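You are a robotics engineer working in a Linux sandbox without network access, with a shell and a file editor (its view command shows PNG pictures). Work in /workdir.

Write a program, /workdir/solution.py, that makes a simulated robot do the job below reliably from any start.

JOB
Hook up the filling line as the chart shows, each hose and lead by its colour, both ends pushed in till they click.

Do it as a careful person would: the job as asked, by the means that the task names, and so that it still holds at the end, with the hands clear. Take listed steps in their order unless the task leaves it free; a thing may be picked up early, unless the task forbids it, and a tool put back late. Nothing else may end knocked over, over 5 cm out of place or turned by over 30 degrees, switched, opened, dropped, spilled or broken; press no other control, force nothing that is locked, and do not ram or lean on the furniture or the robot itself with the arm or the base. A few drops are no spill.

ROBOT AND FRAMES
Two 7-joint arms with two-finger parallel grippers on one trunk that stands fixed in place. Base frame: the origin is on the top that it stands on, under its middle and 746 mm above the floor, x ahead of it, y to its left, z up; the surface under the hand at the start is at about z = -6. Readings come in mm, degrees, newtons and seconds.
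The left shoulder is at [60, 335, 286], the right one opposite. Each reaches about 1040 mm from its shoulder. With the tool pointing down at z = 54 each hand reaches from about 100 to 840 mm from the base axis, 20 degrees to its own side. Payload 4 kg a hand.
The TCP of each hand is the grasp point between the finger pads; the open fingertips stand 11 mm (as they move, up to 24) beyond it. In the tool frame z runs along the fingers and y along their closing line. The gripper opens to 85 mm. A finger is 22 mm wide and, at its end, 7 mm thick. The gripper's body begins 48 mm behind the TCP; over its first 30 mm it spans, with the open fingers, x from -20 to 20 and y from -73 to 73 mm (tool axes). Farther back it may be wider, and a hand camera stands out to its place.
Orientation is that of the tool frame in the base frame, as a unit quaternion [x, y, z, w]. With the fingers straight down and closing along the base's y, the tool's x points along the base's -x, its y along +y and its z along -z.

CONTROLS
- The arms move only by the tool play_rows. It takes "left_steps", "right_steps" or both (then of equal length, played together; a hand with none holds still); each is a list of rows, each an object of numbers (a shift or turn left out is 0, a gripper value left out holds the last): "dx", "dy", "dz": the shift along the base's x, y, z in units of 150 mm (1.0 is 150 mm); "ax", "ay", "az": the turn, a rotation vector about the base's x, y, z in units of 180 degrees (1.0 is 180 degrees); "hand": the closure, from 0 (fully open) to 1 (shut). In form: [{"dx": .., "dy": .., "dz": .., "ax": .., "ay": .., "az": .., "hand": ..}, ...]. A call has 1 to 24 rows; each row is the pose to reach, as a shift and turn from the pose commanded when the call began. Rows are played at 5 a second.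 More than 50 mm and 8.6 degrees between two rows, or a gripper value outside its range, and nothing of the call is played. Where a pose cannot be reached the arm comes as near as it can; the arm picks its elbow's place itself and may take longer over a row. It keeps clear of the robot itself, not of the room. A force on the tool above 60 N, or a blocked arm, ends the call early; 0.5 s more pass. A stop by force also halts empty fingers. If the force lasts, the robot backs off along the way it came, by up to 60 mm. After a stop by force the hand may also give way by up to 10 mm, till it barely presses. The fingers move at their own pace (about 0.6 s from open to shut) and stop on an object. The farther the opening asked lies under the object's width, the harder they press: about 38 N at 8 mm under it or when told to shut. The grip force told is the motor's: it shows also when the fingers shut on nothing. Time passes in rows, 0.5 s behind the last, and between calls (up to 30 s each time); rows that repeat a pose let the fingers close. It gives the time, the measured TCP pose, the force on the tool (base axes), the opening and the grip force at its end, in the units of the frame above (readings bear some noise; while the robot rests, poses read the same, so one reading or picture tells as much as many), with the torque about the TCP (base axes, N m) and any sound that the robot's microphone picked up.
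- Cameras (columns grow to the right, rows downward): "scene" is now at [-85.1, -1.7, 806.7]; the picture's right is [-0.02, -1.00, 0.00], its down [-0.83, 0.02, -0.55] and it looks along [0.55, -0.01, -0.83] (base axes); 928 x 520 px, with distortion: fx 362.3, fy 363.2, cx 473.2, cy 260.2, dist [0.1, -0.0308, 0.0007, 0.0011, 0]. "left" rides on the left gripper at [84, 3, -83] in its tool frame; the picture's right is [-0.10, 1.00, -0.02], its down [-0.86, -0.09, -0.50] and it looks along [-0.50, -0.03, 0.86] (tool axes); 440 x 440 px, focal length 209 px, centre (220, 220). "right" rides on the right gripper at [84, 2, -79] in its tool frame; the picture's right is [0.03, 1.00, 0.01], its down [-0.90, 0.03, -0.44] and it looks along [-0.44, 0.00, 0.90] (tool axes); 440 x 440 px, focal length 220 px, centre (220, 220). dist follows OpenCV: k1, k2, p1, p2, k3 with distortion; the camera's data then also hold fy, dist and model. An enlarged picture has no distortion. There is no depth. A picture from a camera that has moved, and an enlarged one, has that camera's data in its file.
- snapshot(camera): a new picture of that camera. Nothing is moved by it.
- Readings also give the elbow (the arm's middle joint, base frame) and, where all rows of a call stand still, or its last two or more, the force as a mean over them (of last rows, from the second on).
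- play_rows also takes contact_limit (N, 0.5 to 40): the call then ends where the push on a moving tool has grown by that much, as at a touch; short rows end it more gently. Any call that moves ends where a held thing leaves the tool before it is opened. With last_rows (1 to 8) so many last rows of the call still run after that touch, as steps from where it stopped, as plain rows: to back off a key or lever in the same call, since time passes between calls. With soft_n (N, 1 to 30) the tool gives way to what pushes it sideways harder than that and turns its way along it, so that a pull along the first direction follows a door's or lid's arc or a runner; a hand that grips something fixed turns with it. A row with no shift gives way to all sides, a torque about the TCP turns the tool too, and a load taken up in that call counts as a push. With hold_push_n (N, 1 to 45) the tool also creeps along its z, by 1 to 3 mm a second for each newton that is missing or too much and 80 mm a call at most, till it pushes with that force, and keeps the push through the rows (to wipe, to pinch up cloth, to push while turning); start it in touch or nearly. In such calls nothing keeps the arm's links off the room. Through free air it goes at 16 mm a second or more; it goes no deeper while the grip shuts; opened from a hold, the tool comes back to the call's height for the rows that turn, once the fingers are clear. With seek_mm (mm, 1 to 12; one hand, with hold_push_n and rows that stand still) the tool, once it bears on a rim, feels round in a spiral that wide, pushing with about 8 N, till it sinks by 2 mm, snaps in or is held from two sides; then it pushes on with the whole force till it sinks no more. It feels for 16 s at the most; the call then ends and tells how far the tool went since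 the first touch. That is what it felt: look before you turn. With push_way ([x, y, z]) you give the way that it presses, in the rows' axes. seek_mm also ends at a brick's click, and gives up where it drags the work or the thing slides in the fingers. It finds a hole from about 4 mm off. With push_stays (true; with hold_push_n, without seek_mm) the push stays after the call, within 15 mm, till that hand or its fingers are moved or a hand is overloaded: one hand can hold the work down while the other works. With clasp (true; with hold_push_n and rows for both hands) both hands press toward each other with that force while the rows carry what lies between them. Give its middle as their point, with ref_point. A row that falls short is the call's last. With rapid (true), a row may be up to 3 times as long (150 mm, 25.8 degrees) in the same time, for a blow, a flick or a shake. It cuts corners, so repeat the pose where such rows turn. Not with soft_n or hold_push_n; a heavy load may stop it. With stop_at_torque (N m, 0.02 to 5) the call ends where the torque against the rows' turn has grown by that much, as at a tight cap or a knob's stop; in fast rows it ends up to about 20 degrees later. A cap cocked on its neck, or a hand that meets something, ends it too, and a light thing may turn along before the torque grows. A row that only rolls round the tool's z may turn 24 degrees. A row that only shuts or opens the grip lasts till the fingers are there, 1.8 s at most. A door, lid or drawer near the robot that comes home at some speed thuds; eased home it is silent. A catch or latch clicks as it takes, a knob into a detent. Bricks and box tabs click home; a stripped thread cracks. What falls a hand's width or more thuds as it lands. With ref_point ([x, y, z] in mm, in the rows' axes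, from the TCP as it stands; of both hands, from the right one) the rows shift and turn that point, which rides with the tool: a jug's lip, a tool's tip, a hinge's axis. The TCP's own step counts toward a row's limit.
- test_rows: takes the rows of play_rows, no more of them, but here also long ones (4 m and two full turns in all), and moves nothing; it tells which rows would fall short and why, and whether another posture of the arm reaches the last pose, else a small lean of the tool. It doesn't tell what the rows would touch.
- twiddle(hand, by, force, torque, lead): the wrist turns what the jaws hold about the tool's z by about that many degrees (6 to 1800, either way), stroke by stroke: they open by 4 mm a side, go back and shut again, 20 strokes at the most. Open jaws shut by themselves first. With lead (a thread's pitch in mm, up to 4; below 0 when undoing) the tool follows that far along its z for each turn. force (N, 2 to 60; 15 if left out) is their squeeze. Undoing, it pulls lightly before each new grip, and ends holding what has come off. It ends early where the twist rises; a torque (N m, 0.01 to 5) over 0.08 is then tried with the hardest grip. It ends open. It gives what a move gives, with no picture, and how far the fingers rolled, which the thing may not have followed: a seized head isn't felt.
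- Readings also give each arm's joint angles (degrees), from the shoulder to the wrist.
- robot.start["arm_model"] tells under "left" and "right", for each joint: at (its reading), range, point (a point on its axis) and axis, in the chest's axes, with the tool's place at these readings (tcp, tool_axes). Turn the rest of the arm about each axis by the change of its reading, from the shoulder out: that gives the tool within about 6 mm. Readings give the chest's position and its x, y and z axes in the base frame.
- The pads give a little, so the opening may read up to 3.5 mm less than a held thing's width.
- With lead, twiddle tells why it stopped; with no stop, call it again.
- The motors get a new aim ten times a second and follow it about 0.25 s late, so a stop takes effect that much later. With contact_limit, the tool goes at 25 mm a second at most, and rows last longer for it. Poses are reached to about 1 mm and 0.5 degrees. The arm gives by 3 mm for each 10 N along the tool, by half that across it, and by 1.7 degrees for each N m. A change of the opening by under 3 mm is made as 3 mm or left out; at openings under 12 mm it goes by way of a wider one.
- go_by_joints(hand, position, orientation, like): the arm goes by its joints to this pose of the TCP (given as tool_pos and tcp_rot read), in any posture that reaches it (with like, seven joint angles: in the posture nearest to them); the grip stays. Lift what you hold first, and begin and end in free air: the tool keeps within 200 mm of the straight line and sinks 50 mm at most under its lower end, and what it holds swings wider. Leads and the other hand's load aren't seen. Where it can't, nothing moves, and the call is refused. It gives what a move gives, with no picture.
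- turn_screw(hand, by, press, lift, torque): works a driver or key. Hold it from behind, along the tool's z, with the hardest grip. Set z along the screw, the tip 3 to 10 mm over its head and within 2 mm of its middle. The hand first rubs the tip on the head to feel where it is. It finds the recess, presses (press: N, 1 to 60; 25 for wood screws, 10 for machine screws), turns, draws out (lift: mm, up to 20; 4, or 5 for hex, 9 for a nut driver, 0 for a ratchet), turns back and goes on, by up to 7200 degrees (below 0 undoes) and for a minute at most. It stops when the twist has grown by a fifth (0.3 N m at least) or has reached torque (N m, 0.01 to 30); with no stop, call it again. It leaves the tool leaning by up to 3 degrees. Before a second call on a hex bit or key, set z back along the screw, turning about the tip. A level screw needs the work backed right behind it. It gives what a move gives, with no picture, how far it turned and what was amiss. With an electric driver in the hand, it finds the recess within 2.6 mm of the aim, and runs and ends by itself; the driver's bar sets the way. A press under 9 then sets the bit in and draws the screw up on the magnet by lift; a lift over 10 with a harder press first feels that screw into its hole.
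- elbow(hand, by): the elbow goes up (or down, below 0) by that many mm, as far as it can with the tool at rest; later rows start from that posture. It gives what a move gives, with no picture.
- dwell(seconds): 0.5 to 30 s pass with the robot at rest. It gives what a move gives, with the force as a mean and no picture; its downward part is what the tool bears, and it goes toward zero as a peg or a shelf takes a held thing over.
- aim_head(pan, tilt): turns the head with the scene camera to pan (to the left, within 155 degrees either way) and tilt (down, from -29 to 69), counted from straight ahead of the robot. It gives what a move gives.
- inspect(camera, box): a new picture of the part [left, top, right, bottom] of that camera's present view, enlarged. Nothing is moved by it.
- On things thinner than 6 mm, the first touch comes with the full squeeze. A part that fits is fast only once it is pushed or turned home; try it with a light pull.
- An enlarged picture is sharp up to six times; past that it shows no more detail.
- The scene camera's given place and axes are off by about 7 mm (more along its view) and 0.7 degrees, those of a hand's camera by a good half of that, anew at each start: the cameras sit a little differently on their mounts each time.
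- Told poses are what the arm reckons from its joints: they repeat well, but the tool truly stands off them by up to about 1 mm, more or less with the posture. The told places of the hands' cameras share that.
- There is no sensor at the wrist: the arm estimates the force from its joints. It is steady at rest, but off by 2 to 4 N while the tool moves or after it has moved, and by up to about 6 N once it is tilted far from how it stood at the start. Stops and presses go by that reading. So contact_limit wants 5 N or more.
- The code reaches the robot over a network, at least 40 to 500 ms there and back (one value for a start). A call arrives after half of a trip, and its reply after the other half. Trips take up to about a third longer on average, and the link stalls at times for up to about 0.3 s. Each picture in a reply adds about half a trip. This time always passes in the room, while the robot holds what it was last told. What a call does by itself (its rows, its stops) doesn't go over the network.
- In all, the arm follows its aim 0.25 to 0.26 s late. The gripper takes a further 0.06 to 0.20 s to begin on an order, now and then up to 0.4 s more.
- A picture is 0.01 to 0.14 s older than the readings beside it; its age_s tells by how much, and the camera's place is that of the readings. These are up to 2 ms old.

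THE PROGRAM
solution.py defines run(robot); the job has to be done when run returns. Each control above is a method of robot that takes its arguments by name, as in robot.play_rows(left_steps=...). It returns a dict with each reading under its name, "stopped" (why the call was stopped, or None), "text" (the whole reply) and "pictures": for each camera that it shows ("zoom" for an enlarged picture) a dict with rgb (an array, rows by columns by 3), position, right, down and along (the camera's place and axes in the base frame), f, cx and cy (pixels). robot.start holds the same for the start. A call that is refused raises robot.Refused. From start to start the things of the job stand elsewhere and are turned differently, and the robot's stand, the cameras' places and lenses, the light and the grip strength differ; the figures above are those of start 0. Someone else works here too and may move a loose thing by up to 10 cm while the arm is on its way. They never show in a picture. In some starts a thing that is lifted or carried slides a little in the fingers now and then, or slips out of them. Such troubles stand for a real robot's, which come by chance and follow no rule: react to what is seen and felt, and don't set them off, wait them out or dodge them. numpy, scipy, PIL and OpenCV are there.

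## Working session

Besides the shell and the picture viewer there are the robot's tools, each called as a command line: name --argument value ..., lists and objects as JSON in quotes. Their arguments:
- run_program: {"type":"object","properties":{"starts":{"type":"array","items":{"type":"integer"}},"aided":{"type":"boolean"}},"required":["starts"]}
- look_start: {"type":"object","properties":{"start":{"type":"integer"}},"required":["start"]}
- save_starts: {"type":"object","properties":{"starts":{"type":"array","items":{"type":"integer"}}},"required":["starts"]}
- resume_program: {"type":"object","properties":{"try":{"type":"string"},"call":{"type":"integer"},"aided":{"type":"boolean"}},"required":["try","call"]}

Start 0 reads:
t: 0.0
left_tool_pos: [439.7, 134.4, 350.6]
left_tcp_rot: [0.0, 1.0, 0.0, 0.0]
left_wrist_force: [0.0, 0.0, 0.0]
left_wrist_torque: [0.0, 0.0, 0.0]
left_finger_gap: 85.1
left_grip_force: 0.1
left_joint angles: [4.9, 18.6, -31.9, 79.0, 9.7, 85.1, 143.7]
left_elbow: [190.9, 325.0, 686.0]
right_tool_pos: [408.3, -211.2, 340.0]
right_tcp_rot: [0.001, 1.0, 0.0, 0.001]
right_wrist_force: [0.0, 0.0, 0.0]
right_wrist_torque: [0.0, 0.0, 0.0]
right_finger_gap: 85.1
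right_grip_force: 0.1
right_joint angles: [-28.7, 16.1, -61.7, 90.5, 14.3, 81.9, 145.9]
right_elbow: [153.1, -390.8, 692.1]
chest position: [0.2, -0.1, 285.7]
chest axes: [[1.0, -0.0003, 0.0], [0.0003, 1.0, 0.0], [0.0, 0.0, 1.0]]
head pan, tilt: [-1.3, 56.6]
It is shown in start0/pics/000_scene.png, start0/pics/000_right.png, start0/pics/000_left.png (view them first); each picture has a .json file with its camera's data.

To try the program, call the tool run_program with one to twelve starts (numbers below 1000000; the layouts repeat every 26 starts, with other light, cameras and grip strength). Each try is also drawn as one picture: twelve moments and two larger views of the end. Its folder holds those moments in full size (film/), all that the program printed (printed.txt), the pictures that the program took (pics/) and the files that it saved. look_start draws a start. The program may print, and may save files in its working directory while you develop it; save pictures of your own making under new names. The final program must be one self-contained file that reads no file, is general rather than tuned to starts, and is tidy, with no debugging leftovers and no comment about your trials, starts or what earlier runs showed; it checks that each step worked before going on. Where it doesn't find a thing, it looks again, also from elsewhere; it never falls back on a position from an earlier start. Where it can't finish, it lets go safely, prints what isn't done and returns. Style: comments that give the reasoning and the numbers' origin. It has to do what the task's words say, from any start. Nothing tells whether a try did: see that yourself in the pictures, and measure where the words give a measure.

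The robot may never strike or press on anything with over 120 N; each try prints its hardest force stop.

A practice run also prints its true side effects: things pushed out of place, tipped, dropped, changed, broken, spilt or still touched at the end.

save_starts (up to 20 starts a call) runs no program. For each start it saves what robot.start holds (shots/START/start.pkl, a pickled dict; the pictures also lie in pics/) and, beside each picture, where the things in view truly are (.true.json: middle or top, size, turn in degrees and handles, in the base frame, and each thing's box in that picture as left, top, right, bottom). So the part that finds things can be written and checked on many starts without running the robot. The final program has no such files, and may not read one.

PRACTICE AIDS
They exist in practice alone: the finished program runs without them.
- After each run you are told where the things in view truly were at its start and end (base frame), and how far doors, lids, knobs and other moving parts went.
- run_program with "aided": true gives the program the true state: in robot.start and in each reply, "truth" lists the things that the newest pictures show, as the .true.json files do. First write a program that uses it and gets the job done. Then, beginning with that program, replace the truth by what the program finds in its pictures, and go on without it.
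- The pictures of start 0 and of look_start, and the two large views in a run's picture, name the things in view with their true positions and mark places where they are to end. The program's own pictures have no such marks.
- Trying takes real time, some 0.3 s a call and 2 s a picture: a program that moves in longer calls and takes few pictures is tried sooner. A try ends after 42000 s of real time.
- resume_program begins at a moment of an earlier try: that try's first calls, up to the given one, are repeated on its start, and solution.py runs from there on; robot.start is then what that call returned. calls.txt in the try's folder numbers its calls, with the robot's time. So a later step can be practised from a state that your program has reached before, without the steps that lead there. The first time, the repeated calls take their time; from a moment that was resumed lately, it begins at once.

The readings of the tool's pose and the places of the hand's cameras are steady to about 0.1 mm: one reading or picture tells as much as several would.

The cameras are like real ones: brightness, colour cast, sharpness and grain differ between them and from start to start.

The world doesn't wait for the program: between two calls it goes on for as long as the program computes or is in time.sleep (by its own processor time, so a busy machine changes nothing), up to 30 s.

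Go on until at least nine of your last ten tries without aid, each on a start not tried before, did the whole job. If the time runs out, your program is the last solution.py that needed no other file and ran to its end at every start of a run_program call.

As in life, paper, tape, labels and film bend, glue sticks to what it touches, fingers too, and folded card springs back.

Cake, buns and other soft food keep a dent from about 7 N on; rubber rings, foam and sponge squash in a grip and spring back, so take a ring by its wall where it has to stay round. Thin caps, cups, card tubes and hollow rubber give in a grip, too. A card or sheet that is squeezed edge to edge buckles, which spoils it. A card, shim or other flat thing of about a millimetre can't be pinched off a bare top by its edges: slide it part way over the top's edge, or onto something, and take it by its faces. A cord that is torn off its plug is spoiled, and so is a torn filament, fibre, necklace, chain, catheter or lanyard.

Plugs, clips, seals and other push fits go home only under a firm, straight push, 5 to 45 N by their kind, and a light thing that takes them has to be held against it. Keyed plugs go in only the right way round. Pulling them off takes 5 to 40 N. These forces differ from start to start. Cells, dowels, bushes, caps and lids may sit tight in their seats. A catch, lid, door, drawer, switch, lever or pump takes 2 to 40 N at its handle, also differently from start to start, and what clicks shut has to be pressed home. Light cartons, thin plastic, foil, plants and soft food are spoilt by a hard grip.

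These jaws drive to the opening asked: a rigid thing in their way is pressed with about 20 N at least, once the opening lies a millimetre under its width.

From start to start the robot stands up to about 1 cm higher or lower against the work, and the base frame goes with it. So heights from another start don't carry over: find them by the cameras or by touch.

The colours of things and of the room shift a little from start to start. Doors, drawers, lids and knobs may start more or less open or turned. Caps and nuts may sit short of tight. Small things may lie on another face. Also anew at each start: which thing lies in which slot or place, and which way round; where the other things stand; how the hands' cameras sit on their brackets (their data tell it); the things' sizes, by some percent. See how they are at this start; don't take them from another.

```bash
cd /workdir; ls -laR . | head -50; cat start0/pics/*.json; nproc; python3 -c "import cv2, scipy, numpy; print(cv2.__version__, scipy.__version__, numpy.__version__)"; pip list 2>/dev/null
```

```text
.:
total 16
drwxr-xr-x  4 agent agent 4096 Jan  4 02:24 .
drwxr-xr-x 22 root  root  4096 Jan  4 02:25 ..
drwxr-xr-x  2 agent agent 4096 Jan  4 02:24 pics
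drwxr-xr-x  3 agent agent 4096 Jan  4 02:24 start0

./pics:
total 8
drwxr-xr-x 2 agent agent 4096 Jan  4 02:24 .
drwxr-xr-x 4 agent agent 4096 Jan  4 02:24 ..

./start0:
total 12
drwxr-xr-x 3 agent agent 4096 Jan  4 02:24 .
drwxr-xr-x 4 agent agent 4096 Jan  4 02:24 ..
drwxr-xr-x 2 agent agent 4096 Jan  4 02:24 pics

./start0/pics:
total 1172
drwxr-xr-x 2 agent agent   4096 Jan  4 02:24 .
drwxr-xr-x 3 agent agent   4096 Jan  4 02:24 ..
-rw-r--r-- 1 agent agent    195 Jan  1  1970 000_left.json
-rw-r--r-- 1 agent agent 300807 Jan  1  1970 000_left.png
-rw-r--r-- 1 agent agent    197 Jan  1  1970 000_right.json
-rw-r--r-- 1 agent agent 298483 Jan  1  1970 000_right.png
-rw-r--r-- 1 agent agent    270 Jan  1  1970 000_scene.json
-rw-r--r-- 1 agent agent 577237 Jan  1  1970 000_scene.png
{"position": [355.8, 138.2, 433.0], "right": [0.0973, 0.9951, 0.0194], "down": [0.858, -0.0938, 0.5051], "along": [0.5043, -0.0325, -0.8629], "f": 209.0, "cx": 220.0, "cy": 220.0, "age_s": 0.042}{"position": [324.3, -209.5, 418.6], "right": [-0.0284, 0.9995, -0.0123], "down": [0.8938, 0.0309, 0.4473], "along": [0.4475, 0.0017, -0.8943], "f": 219.5, "cx": 220.0, "cy": 220.0, "age_s": 0.031}{"position": [-85.1, -1.7, 806.7], "right": [-0.0222, -0.9998, 0.0], "down": [-0.8345, 0.0185, -0.5507], "along": [0.5506, -0.0122, -0.8347], "f": 362.3, "cx": 473.2, "cy": 260.2, "fy": 363.2, "dist": [0.1, -0.0308, 0.0007, 0.0011, 0], "model": "radial", "age_s": 0.045}2
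4.12.0 1.16.1 2.3.5
```

View /workdir/start0/pics/000_scene.png

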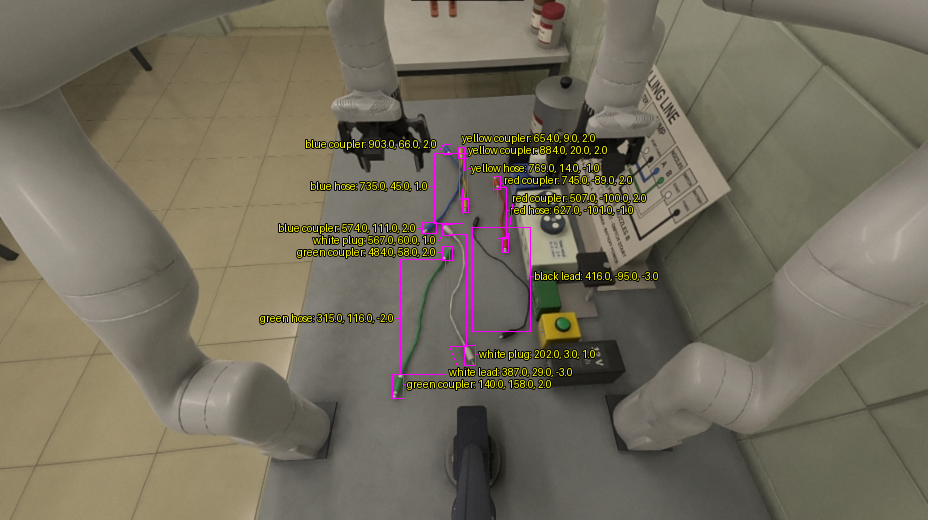

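View /workdir/start0/pics/000_right.png

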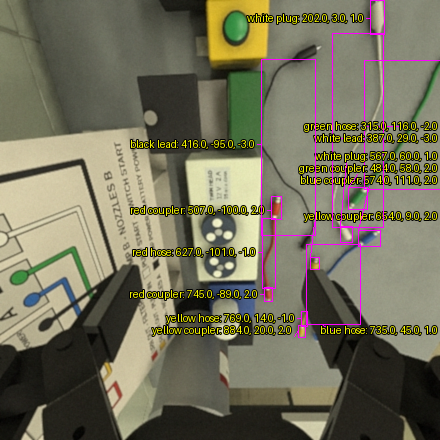

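View /workdir/start0/pics/000_left.png

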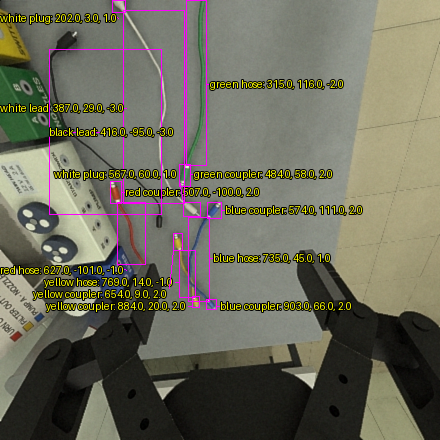

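save_starts --starts '[0,1,2,3,4,5,6,7,8,9,10,11,12]'

```text
shots/0: start.pkl, pics/000_scene.true.json, pics/000_right.true.json, pics/000_left.true.json
shots/1: start.pkl, pics/000_scene.true.json, pics/000_right.true.json, pics/000_left.true.json
shots/2: start.pkl, pics/000_scene.true.json, pics/000_right.true.json, pics/000_left.true.json
shots/3: start.pkl, pics/000_scene.true.json, pics/000_right.true.json, pics/000_left.true.json
shots/4: start.pkl, pics/000_scene.true.json, pics/000_right.true.json, pics/000_left.true.json
shots/5: start.pkl, pics/000_scene.true.json, pics/000_right.true.json, pics/000_left.true.json
shots/6: start.pkl, pics/000_scene.true.json, pics/000_right.true.json, pics/000_left.true.json
shots/7: start.pkl, pics/000_scene.true.json, pics/000_right.true.json, pics/000_left.true.json
shots/8: start.pkl, pics/000_scene.true.json, pics/000_right.true.json, pics/000_left.true.json
shots/9: start.pkl, pics/000_scene.true.json, pics/000_right.true.json, pics/000_left.true.json
shots/10: start.pkl, pics/000_scene.true.json, pics/000_right.true.json, pics/000_left.true.json
shots/11: start.pkl, pics/000_scene.true.json, pics/000_right.true.json, pics/000_left.true.json
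shots/12: start.pkl, pics/000_scene.true.json, pics/000_right.true.json, pics/000_left.true.json
```

look_start --start 1

```text
t: 0.0
left_tool_pos: [367.5, 81.6, 340.9]
left_tcp_rot: [0.0, 1.0, 0.0, 0.0]
left_wrist_force: [0.0, 0.0, 0.0]
left_wrist_torque: [0.0, 0.0, 0.0]
left_finger_gap: 85.1
left_grip_force: 0.1
left_joint angles: [26.2, 12.4, -16.0, 86.7, 3.5, 81.4, 137.6]
left_elbow: [142.0, 296.1, 697.0]
right_tool_pos: [375.3, -265.4, 381.8]
right_tcp_rot: [0.001, 1.0, -0.001, 0.0]
right_wrist_force: [0.0, 0.0, 0.0]
right_wrist_torque: [0.0, 0.0, 0.0]
right_finger_gap: 85.1
right_grip_force: 0.1
right_joint angles: [120.0, -29.4, 71.8, 93.2, 28.0, 96.1, 132.3]
right_elbow: [168.9, -499.1, 655.1]
chest position: [0.0, -0.1, 285.9]
chest axes: [[1.0, 0.0, 0.0], [0.0, 1.0, 0.0], [0.0, 0.0, 1.0]]
head pan, tilt: [-17.4, 63.5]
pictures: runs/002_start1/pics/000_scene.png, runs/002_start1/pics/000_right.png, runs/002_start1/pics/000_left.png
```

save_starts --starts '[13,14,15,16,17,18,19,20,21,22,23,24,25]'

```text
shots/13: start.pkl, pics/000_scene.true.json, pics/000_right.true.json, pics/000_left.true.json
shots/14: start.pkl, pics/000_scene.true.json, pics/000_right.true.json, pics/000_left.true.json
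shots/15: start.pkl, pics/000_scene.true.json, pics/000_right.true.json, pics/000_left.true.json
shots/16: start.pkl, pics/000_scene.true.json, pics/000_right.true.json, pics/000_left.true.json
shots/17: start.pkl, pics/000_scene.true.json, pics/000_right.true.json, pics/000_left.true.json
shots/18: start.pkl, pics/000_scene.true.json, pics/000_right.true.json, pics/000_left.true.json
shots/19: start.pkl, pics/000_scene.true.json, pics/000_right.true.json, pics/000_left.true.json
shots/20: start.pkl, pics/000_scene.true.json, pics/000_right.true.json, pics/000_left.true.json
shots/21: start.pkl, pics/000_scene.true.json, pics/000_right.true.json, pics/000_left.true.json
shots/22: start.pkl, pics/000_scene.true.json, pics/000_right.true.json, pics/000_left.true.json
shots/23: start.pkl, pics/000_scene.true.json, pics/000_right.true.json, pics/000_left.true.json
shots/24: start.pkl, pics/000_scene.true.json, pics/000_right.true.json, pics/000_left.true.json
shots/25: start.pkl, pics/000_scene.true.json, pics/000_right.true.json, pics/000_left.true.json
```

```bash
cd /workdir; ls shots/0/pics; cat shots/0/pics/000_scene.true.json; python3 -c "
import pickle
s=pickle.load(open('shots/0/start.pkl','rb'))
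for k,v in s.items():
    if k=='pictures':
        for c,p in v.items(): print(c,{a:(b if a!='rgb' else b.shape) for a,b in p.items()})
    else: print(k,':',v)
"
```

```text
000_left.json
000_left.png
000_left.true.json
000_right.json
000_right.png
000_right.true.json
000_scene.json
000_scene.png
000_scene.true.json
{"time_s": 0.0, "things": [{"name": "red hose", "centre": [627.0, -101.0, -1.0], "corners": [[723.0, -94.0, 2.0], [723.0, -94.0, 2.0], [530.0, -102.0, 2.0], [530.0, -102.0, 2.0]], "top_z": 2.0, "box": [497, 187, 506, 238]}, {"name": "red coupler", "centre": [745.0, -89.0, 2.0], "size": [16.0, 16.0, 48.0], "yaw": 101.0, "tilt": 90, "foot_top_z": [-6.0, 10.0], "box": [493, 176, 500, 189]}, {"name": "red coupler", "centre": [507.0, -100.0, 2.0], "size": [16.0, 16.0, 48.0], "yaw": -93.0, "tilt": 90, "foot_top_z": [-6.0, 10.0], "box": [502, 237, 508, 252]}, {"name": "yellow hose", "centre": [769.0, 14.0, -1.0], "corners": [[677.0, 10.0, 2.0], [861.0, 18.0, 2.0], [861.0, 18.0, 2.0], [677.0, 10.0, 2.0]], "top_z": 2.0, "box": [459, 158, 467, 199]}, {"name": "yellow coupler", "centre": [884.0, 20.0, 2.0], "size": [16.0, 16.0, 48.0], "yaw": -85.0, "tilt": 90, "foot_top_z": [-6.0, 10.0], "box": [458, 147, 464, 158]}, {"name": "yellow coupler", "centre": [654.0, 9.0, 2.0], "size": [16.0, 16.0, 48.0], "yaw": 91.0, "tilt": 90, "foot_top_z": [-6.0, 10.0], "box": [462, 198, 468, 212]}, {"name": "blue hose", "centre": [735.0, 45.0, 1.0], "corners": [[882.0, 58.0, 2.0], [882.0, 58.0, 2.0], [591.0, 96.0, 2.0], [591.0, 96.0, 2.0]], "top_z": 5.0, "box": [434, 153, 463, 223]}, {"name": "blue coupler", "centre": [903.0, 66.0, 2.0], "size": [16.0, 16.0, 48.0], "yaw": -71.0, "tilt": 89, "foot_top_z": [-8.0, 12.0], "box": [443, 144, 451, 154]}, {"name": "blue coupler", "centre": [574.0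, 111.0, 2.0], "size": [16.0, 16.0, 48.0], "yaw": 49.0, "tilt": 90, "foot_top_z": [-8.0, 12.0], "box": [422, 222, 436, 233]}, {"name": "green hose", "centre": [315.0, 116.0, -2.0], "corners": [[463.0, 68.0, 2.0], [463.0, 68.0, 2.0], [163.0, 153.0, 2.0], [163.0, 153.0, 2.0]], "top_z": 2.0, "box": [400, 259, 445, 374]}, {"name": "green coupler", "centre": [484.0, 58.0, 2.0], "size": [16.0, 16.0, 48.0], "yaw": -115.0, "tilt": 90, "foot_top_z": [-6.0, 10.0], "box": [442, 246, 452, 260]}, {"name": "green coupler", "centre": [140.0, 158.0, 2.0], "size": [16.0, 16.0, 48.0], "yaw": 77.0, "tilt": 90, "foot_top_z": [-6.0, 10.0], "box": [392, 374, 403, 398]}, {"name": "white lead", "centre": [387.0, 29.0, -3.0], "corners": [[548.0, 45.0, 1.0], [548.0, 45.0, 1.0], [224.0, 13.0, 1.0], [224.0, 13.0, 1.0]], "top_z": 1.0, "box": [449, 234, 466, 346]}, {"name": "white plug", "centre": [567.0, 60.0, 1.0], "size": [14.0, 14.0, 50.0], "yaw": 129.0, "tilt": 90, "foot_top_z": [-7.0, 9.0], "box": [442, 224, 453, 235]}, {"name": "white plug", "centre": [202.0, 3.0, 1.0], "size": [14.0, 14.0, 50.0], "yaw": -66.0, "tilt": 90, "foot_top_z": [-6.0, 8.0], "box": [464, 345, 475, 365]}, {"name": "black lead", "centre": [416.0, -95.0, -3.0], "corners": [[276.0, -130.0, -2.0], [572.0, -17.0, 1.0], [572.0, -17.0, 1.0], [260.0, -108.0, 1.0]], "top_z": 1.0, "box": [472, 227, 530, 331]}]}stopped : None
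text : t: 0.0
left_tool_pos: [439.7, 134.4, 350.6]
left_tcp_rot: [0.0, 1.0, 0.0, 0.0]
left_wrist_force: [0.0, 0.0, 0.0]
left_wrist_torque: [0.0, 0.0, 0.0]
left_finger_gap: 85.1
left_grip_force: 0.1
left_joint angles: [4.9, 18.6, -31.9, 79.0, 9.7, 85.1, 143.7]
left_elbow: [190.9, 325.0, 686.0]
right_tool_pos: [408.3, -211.2, 340.0]
right_tcp_rot: [0.001, 1.0, 0.0, 0.001]
right_wrist_force: [0.0, 0.0, 0.0]
right_wrist_torque: [0.0, 0.0, 0.0]
right_finger_gap: 85.1
right_grip_force: 0.1
right_joint angles: [-28.7, 16.1, -61.7, 90.5, 14.3, 81.9, 145.9]
right_elbow: [153.1, -390.8, 692.1]
chest position: [0.2, -0.1, 285.7]
chest axes: [[1.0, -0.0003, 0.0], [0.0003, 1.0, 0.0], [0.0, 0.0, 1.0]]
head pan, tilt: [-1.3, 56.6]
t : 0.0
left_tool_pos : [439.7, 134.4, 350.6]
left_tcp_rot : [0.0, 1.0, 0.0, 0.0]
left_wrist_force : [0.0, 0.0, 0.0]
left_wrist_torque : [0.0, 0.0, 0.0]
left_finger_gap : 85.1
left_grip_force : 0.1
left_joint angles : [4.9, 18.6, -31.9, 79.0, 9.7, 85.1, 143.7]
left_elbow : [190.9, 325.0, 686.0]
right_tool_pos : [408.3, -211.2, 340.0]
right_tcp_rot : [0.001, 1.0, 0.0, 0.001]
right_wrist_force : [0.0, 0.0, 0.0]
right_wrist_torque : [0.0, 0.0, 0.0]
right_finger_gap : 85.1
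right_grip_force : 0.1
right_joint angles : [-28.7, 16.1, -61.7, 90.5, 14.3, 81.9, 145.9]
right_elbow : [153.1, -390.8, 692.1]
chest position : [0.2, -0.1, 285.7]
chest axes : [[1.0, -0.0003, 0.0], [0.0003, 1.0, 0.0], [0.0, 0.0, 1.0]]
head pan, tilt : [-1.3, 56.6]
scene {'position': array([-85.1,  -1.7, 806.7]), 'right': array([-0.0222, -0.9998,  0.    ]), 'down': array([-0.8345,  0.0185, -0.5507]), 'along': array([ 0.5506, -0.0122, -0.8347]), 'f': 362.3, 'cx': 473.2, 'cy': 260.2, 'fy': 363.2, 'dist': array([ 0.1   , -0.0308,  0.0007,  0.0011,  0.    ]), 'model': 'radial', 'age_s': 0.045, 'rgb': (520, 928, 3)}
right {'position': array([ 324.3, -209.5,  418.6]), 'right': array([-0.0284,  0.9995, -0.0123]), 'down': array([0.8938, 0.0309, 0.4473]), 'along': array([ 0.4475,  0.0017, -0.8943]), 'f': 219.5, 'cx': 220.0, 'cy': 220.0, 'age_s': 0.031, 'rgb': (440, 440, 3)}
left {'position': array([355.8, 138.2, 433. ]), 'right': array([0.0973, 0.9951, 0.0194]), 'down': array([ 0.858 , -0.0938,  0.5051]), 'along': array([ 0.5043, -0.0325, -0.8629]), 'f': 209.0, 'cx': 220.0, 'cy': 220.0, 'age_s': 0.042, 'rgb': (440, 440, 3)}
arm_model : {'left': {'at': [4.89, 18.59, -31.89, 79.03, 9.72, 85.09, 143.71], 'range': [[-175.0, 175.0], [-126.0, 126.0], [-175.0, 175.0], [2.0, 145.0], [-175.0, 175.0], [-117.0, 117.0], [-175.0, 175.0]], 'point': [[60.0, 330.0, -128.3], [60.5, 335.4, 0.0], [127.8, 336.0, 199.4], [191.0, 325.2, 399.9], [354.8, 197.2, 383.2], [439.8, 134.7, 374.2], [439.8, 134.5, 206.7]], 'axis': [[0.0, 0.0, -1.0], [0.0852, 0.9964, 0.0], [0.3176, -0.0272, 0.9478], [0.5712, 0.8033, -0.1684], [0.8035, -0.5892, -0.0853], [0.5914, 0.8064, -0.0002], [0.0002, -0.0004, -1.0]], 'slides': [False, False, False, False, False, False, False], 'tcp': [439.8, 134.4, 64.7], 'tool_axes': [[-1.0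, -0.0006, -0.0002], [-0.0006, 1.0, -0.0004], [0.0002, -0.0004, -1.0]]}, 'right': {'at': [-28.73, 16.07, -61.69, 90.46, 14.27, 81.9, 145.95], 'range': [[-175.0, 175.0], [-126.0, 126.0], [-175.0, 175.0], [2.0, 145.0], [-175.0, 175.0], [-117.0, 117.0], [-175.0, 175.0]], 'point': [[60.0, -330.0, -128.3], [57.4, -334.7, 0.0], [105.4, -368.3, 202.2], [153.2, -391.0, 405.9], [321.0, -270.3, 378.5], [407.9, -211.5, 363.8], [408.1, -211.2, 196.3]], 'axis': [[0.0, 0.0, 1.0], [0.4807, 0.8769, 0.0], [-0.2427, 0.1331, -0.9609], [-0.5139, 0.8225, 0.2437], [-0.8208, -0.554, 0.139], [-0.5595, 0.8289, -0.0003], [-0.0018, -0.0008, 1.0]], 'slides': [False, False, False, False, False, False, False], 'tcp': [408.3, -211.1, 54.3], 'tool_axes': [[-1.0, 0.0006, -0.0018], [0.0006, 1.0, 0.0008], [0.0018, 0.0008, -1.0]]}}
```

View /workdir/runs/002_start1/pics/000_scene.png

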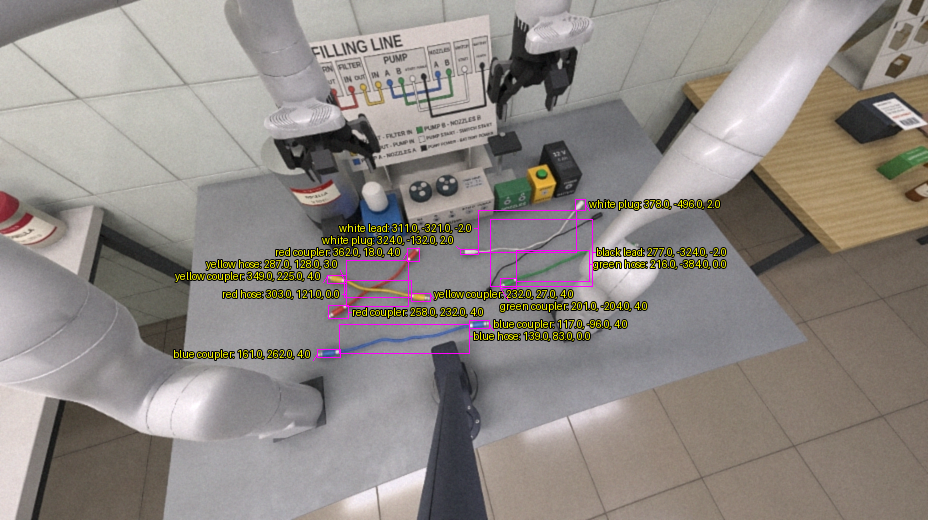

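```bash
cd /workdir; mkdir -p v; cat > mont.py <<'E'
import sys,cv2,numpy as np
def mont(ims,cols,out,scale=1):
    ims=[cv2.resize(i,None,fx=scale,fy=scale,interpolation=cv2.INTER_AREA if scale<1 else cv2.INTER_CUBIC) if scale!=1 else i for i in ims]
    h=max(i.shape[0] for i in ims);w=max(i.shape[1] for i in ims)
    rows=(len(ims)+cols-1)//cols
    M=np.zeros((rows*h,cols*w,3),np.uint8)
    for k,i in enumerate(ims):
        if i.ndim==2:i=cv2.cvtColor(i,cv2.COLOR_GRAY2BGR)
        M[k//cols*h:k//cols*h+i.shape[0],k%cols*w:k%cols*w+i.shape[1]]=i
    cv2.imwrite(out,M)
if __name__=='__main__':
    mont([cv2.imread(f) for f in sys.argv[4:]],int(sys.argv[2]),sys.argv[1],float(sys.argv[3]))
E
python3 -c "
from mont import *
for g in range(3):
    ims=[]
    for s in range(g*9,min(26,g*9+9)):
        i=cv2.imread(f'shots/{s}/pics/000_scene.png')[0:440,130:800].copy()
        cv2.putText(i,str(s),(10,30),0,1,(0,0,255),2);ims.append(i)
    mont(ims,3,f'v/m{g}.jpg')
"
```

```text
(no output)
```

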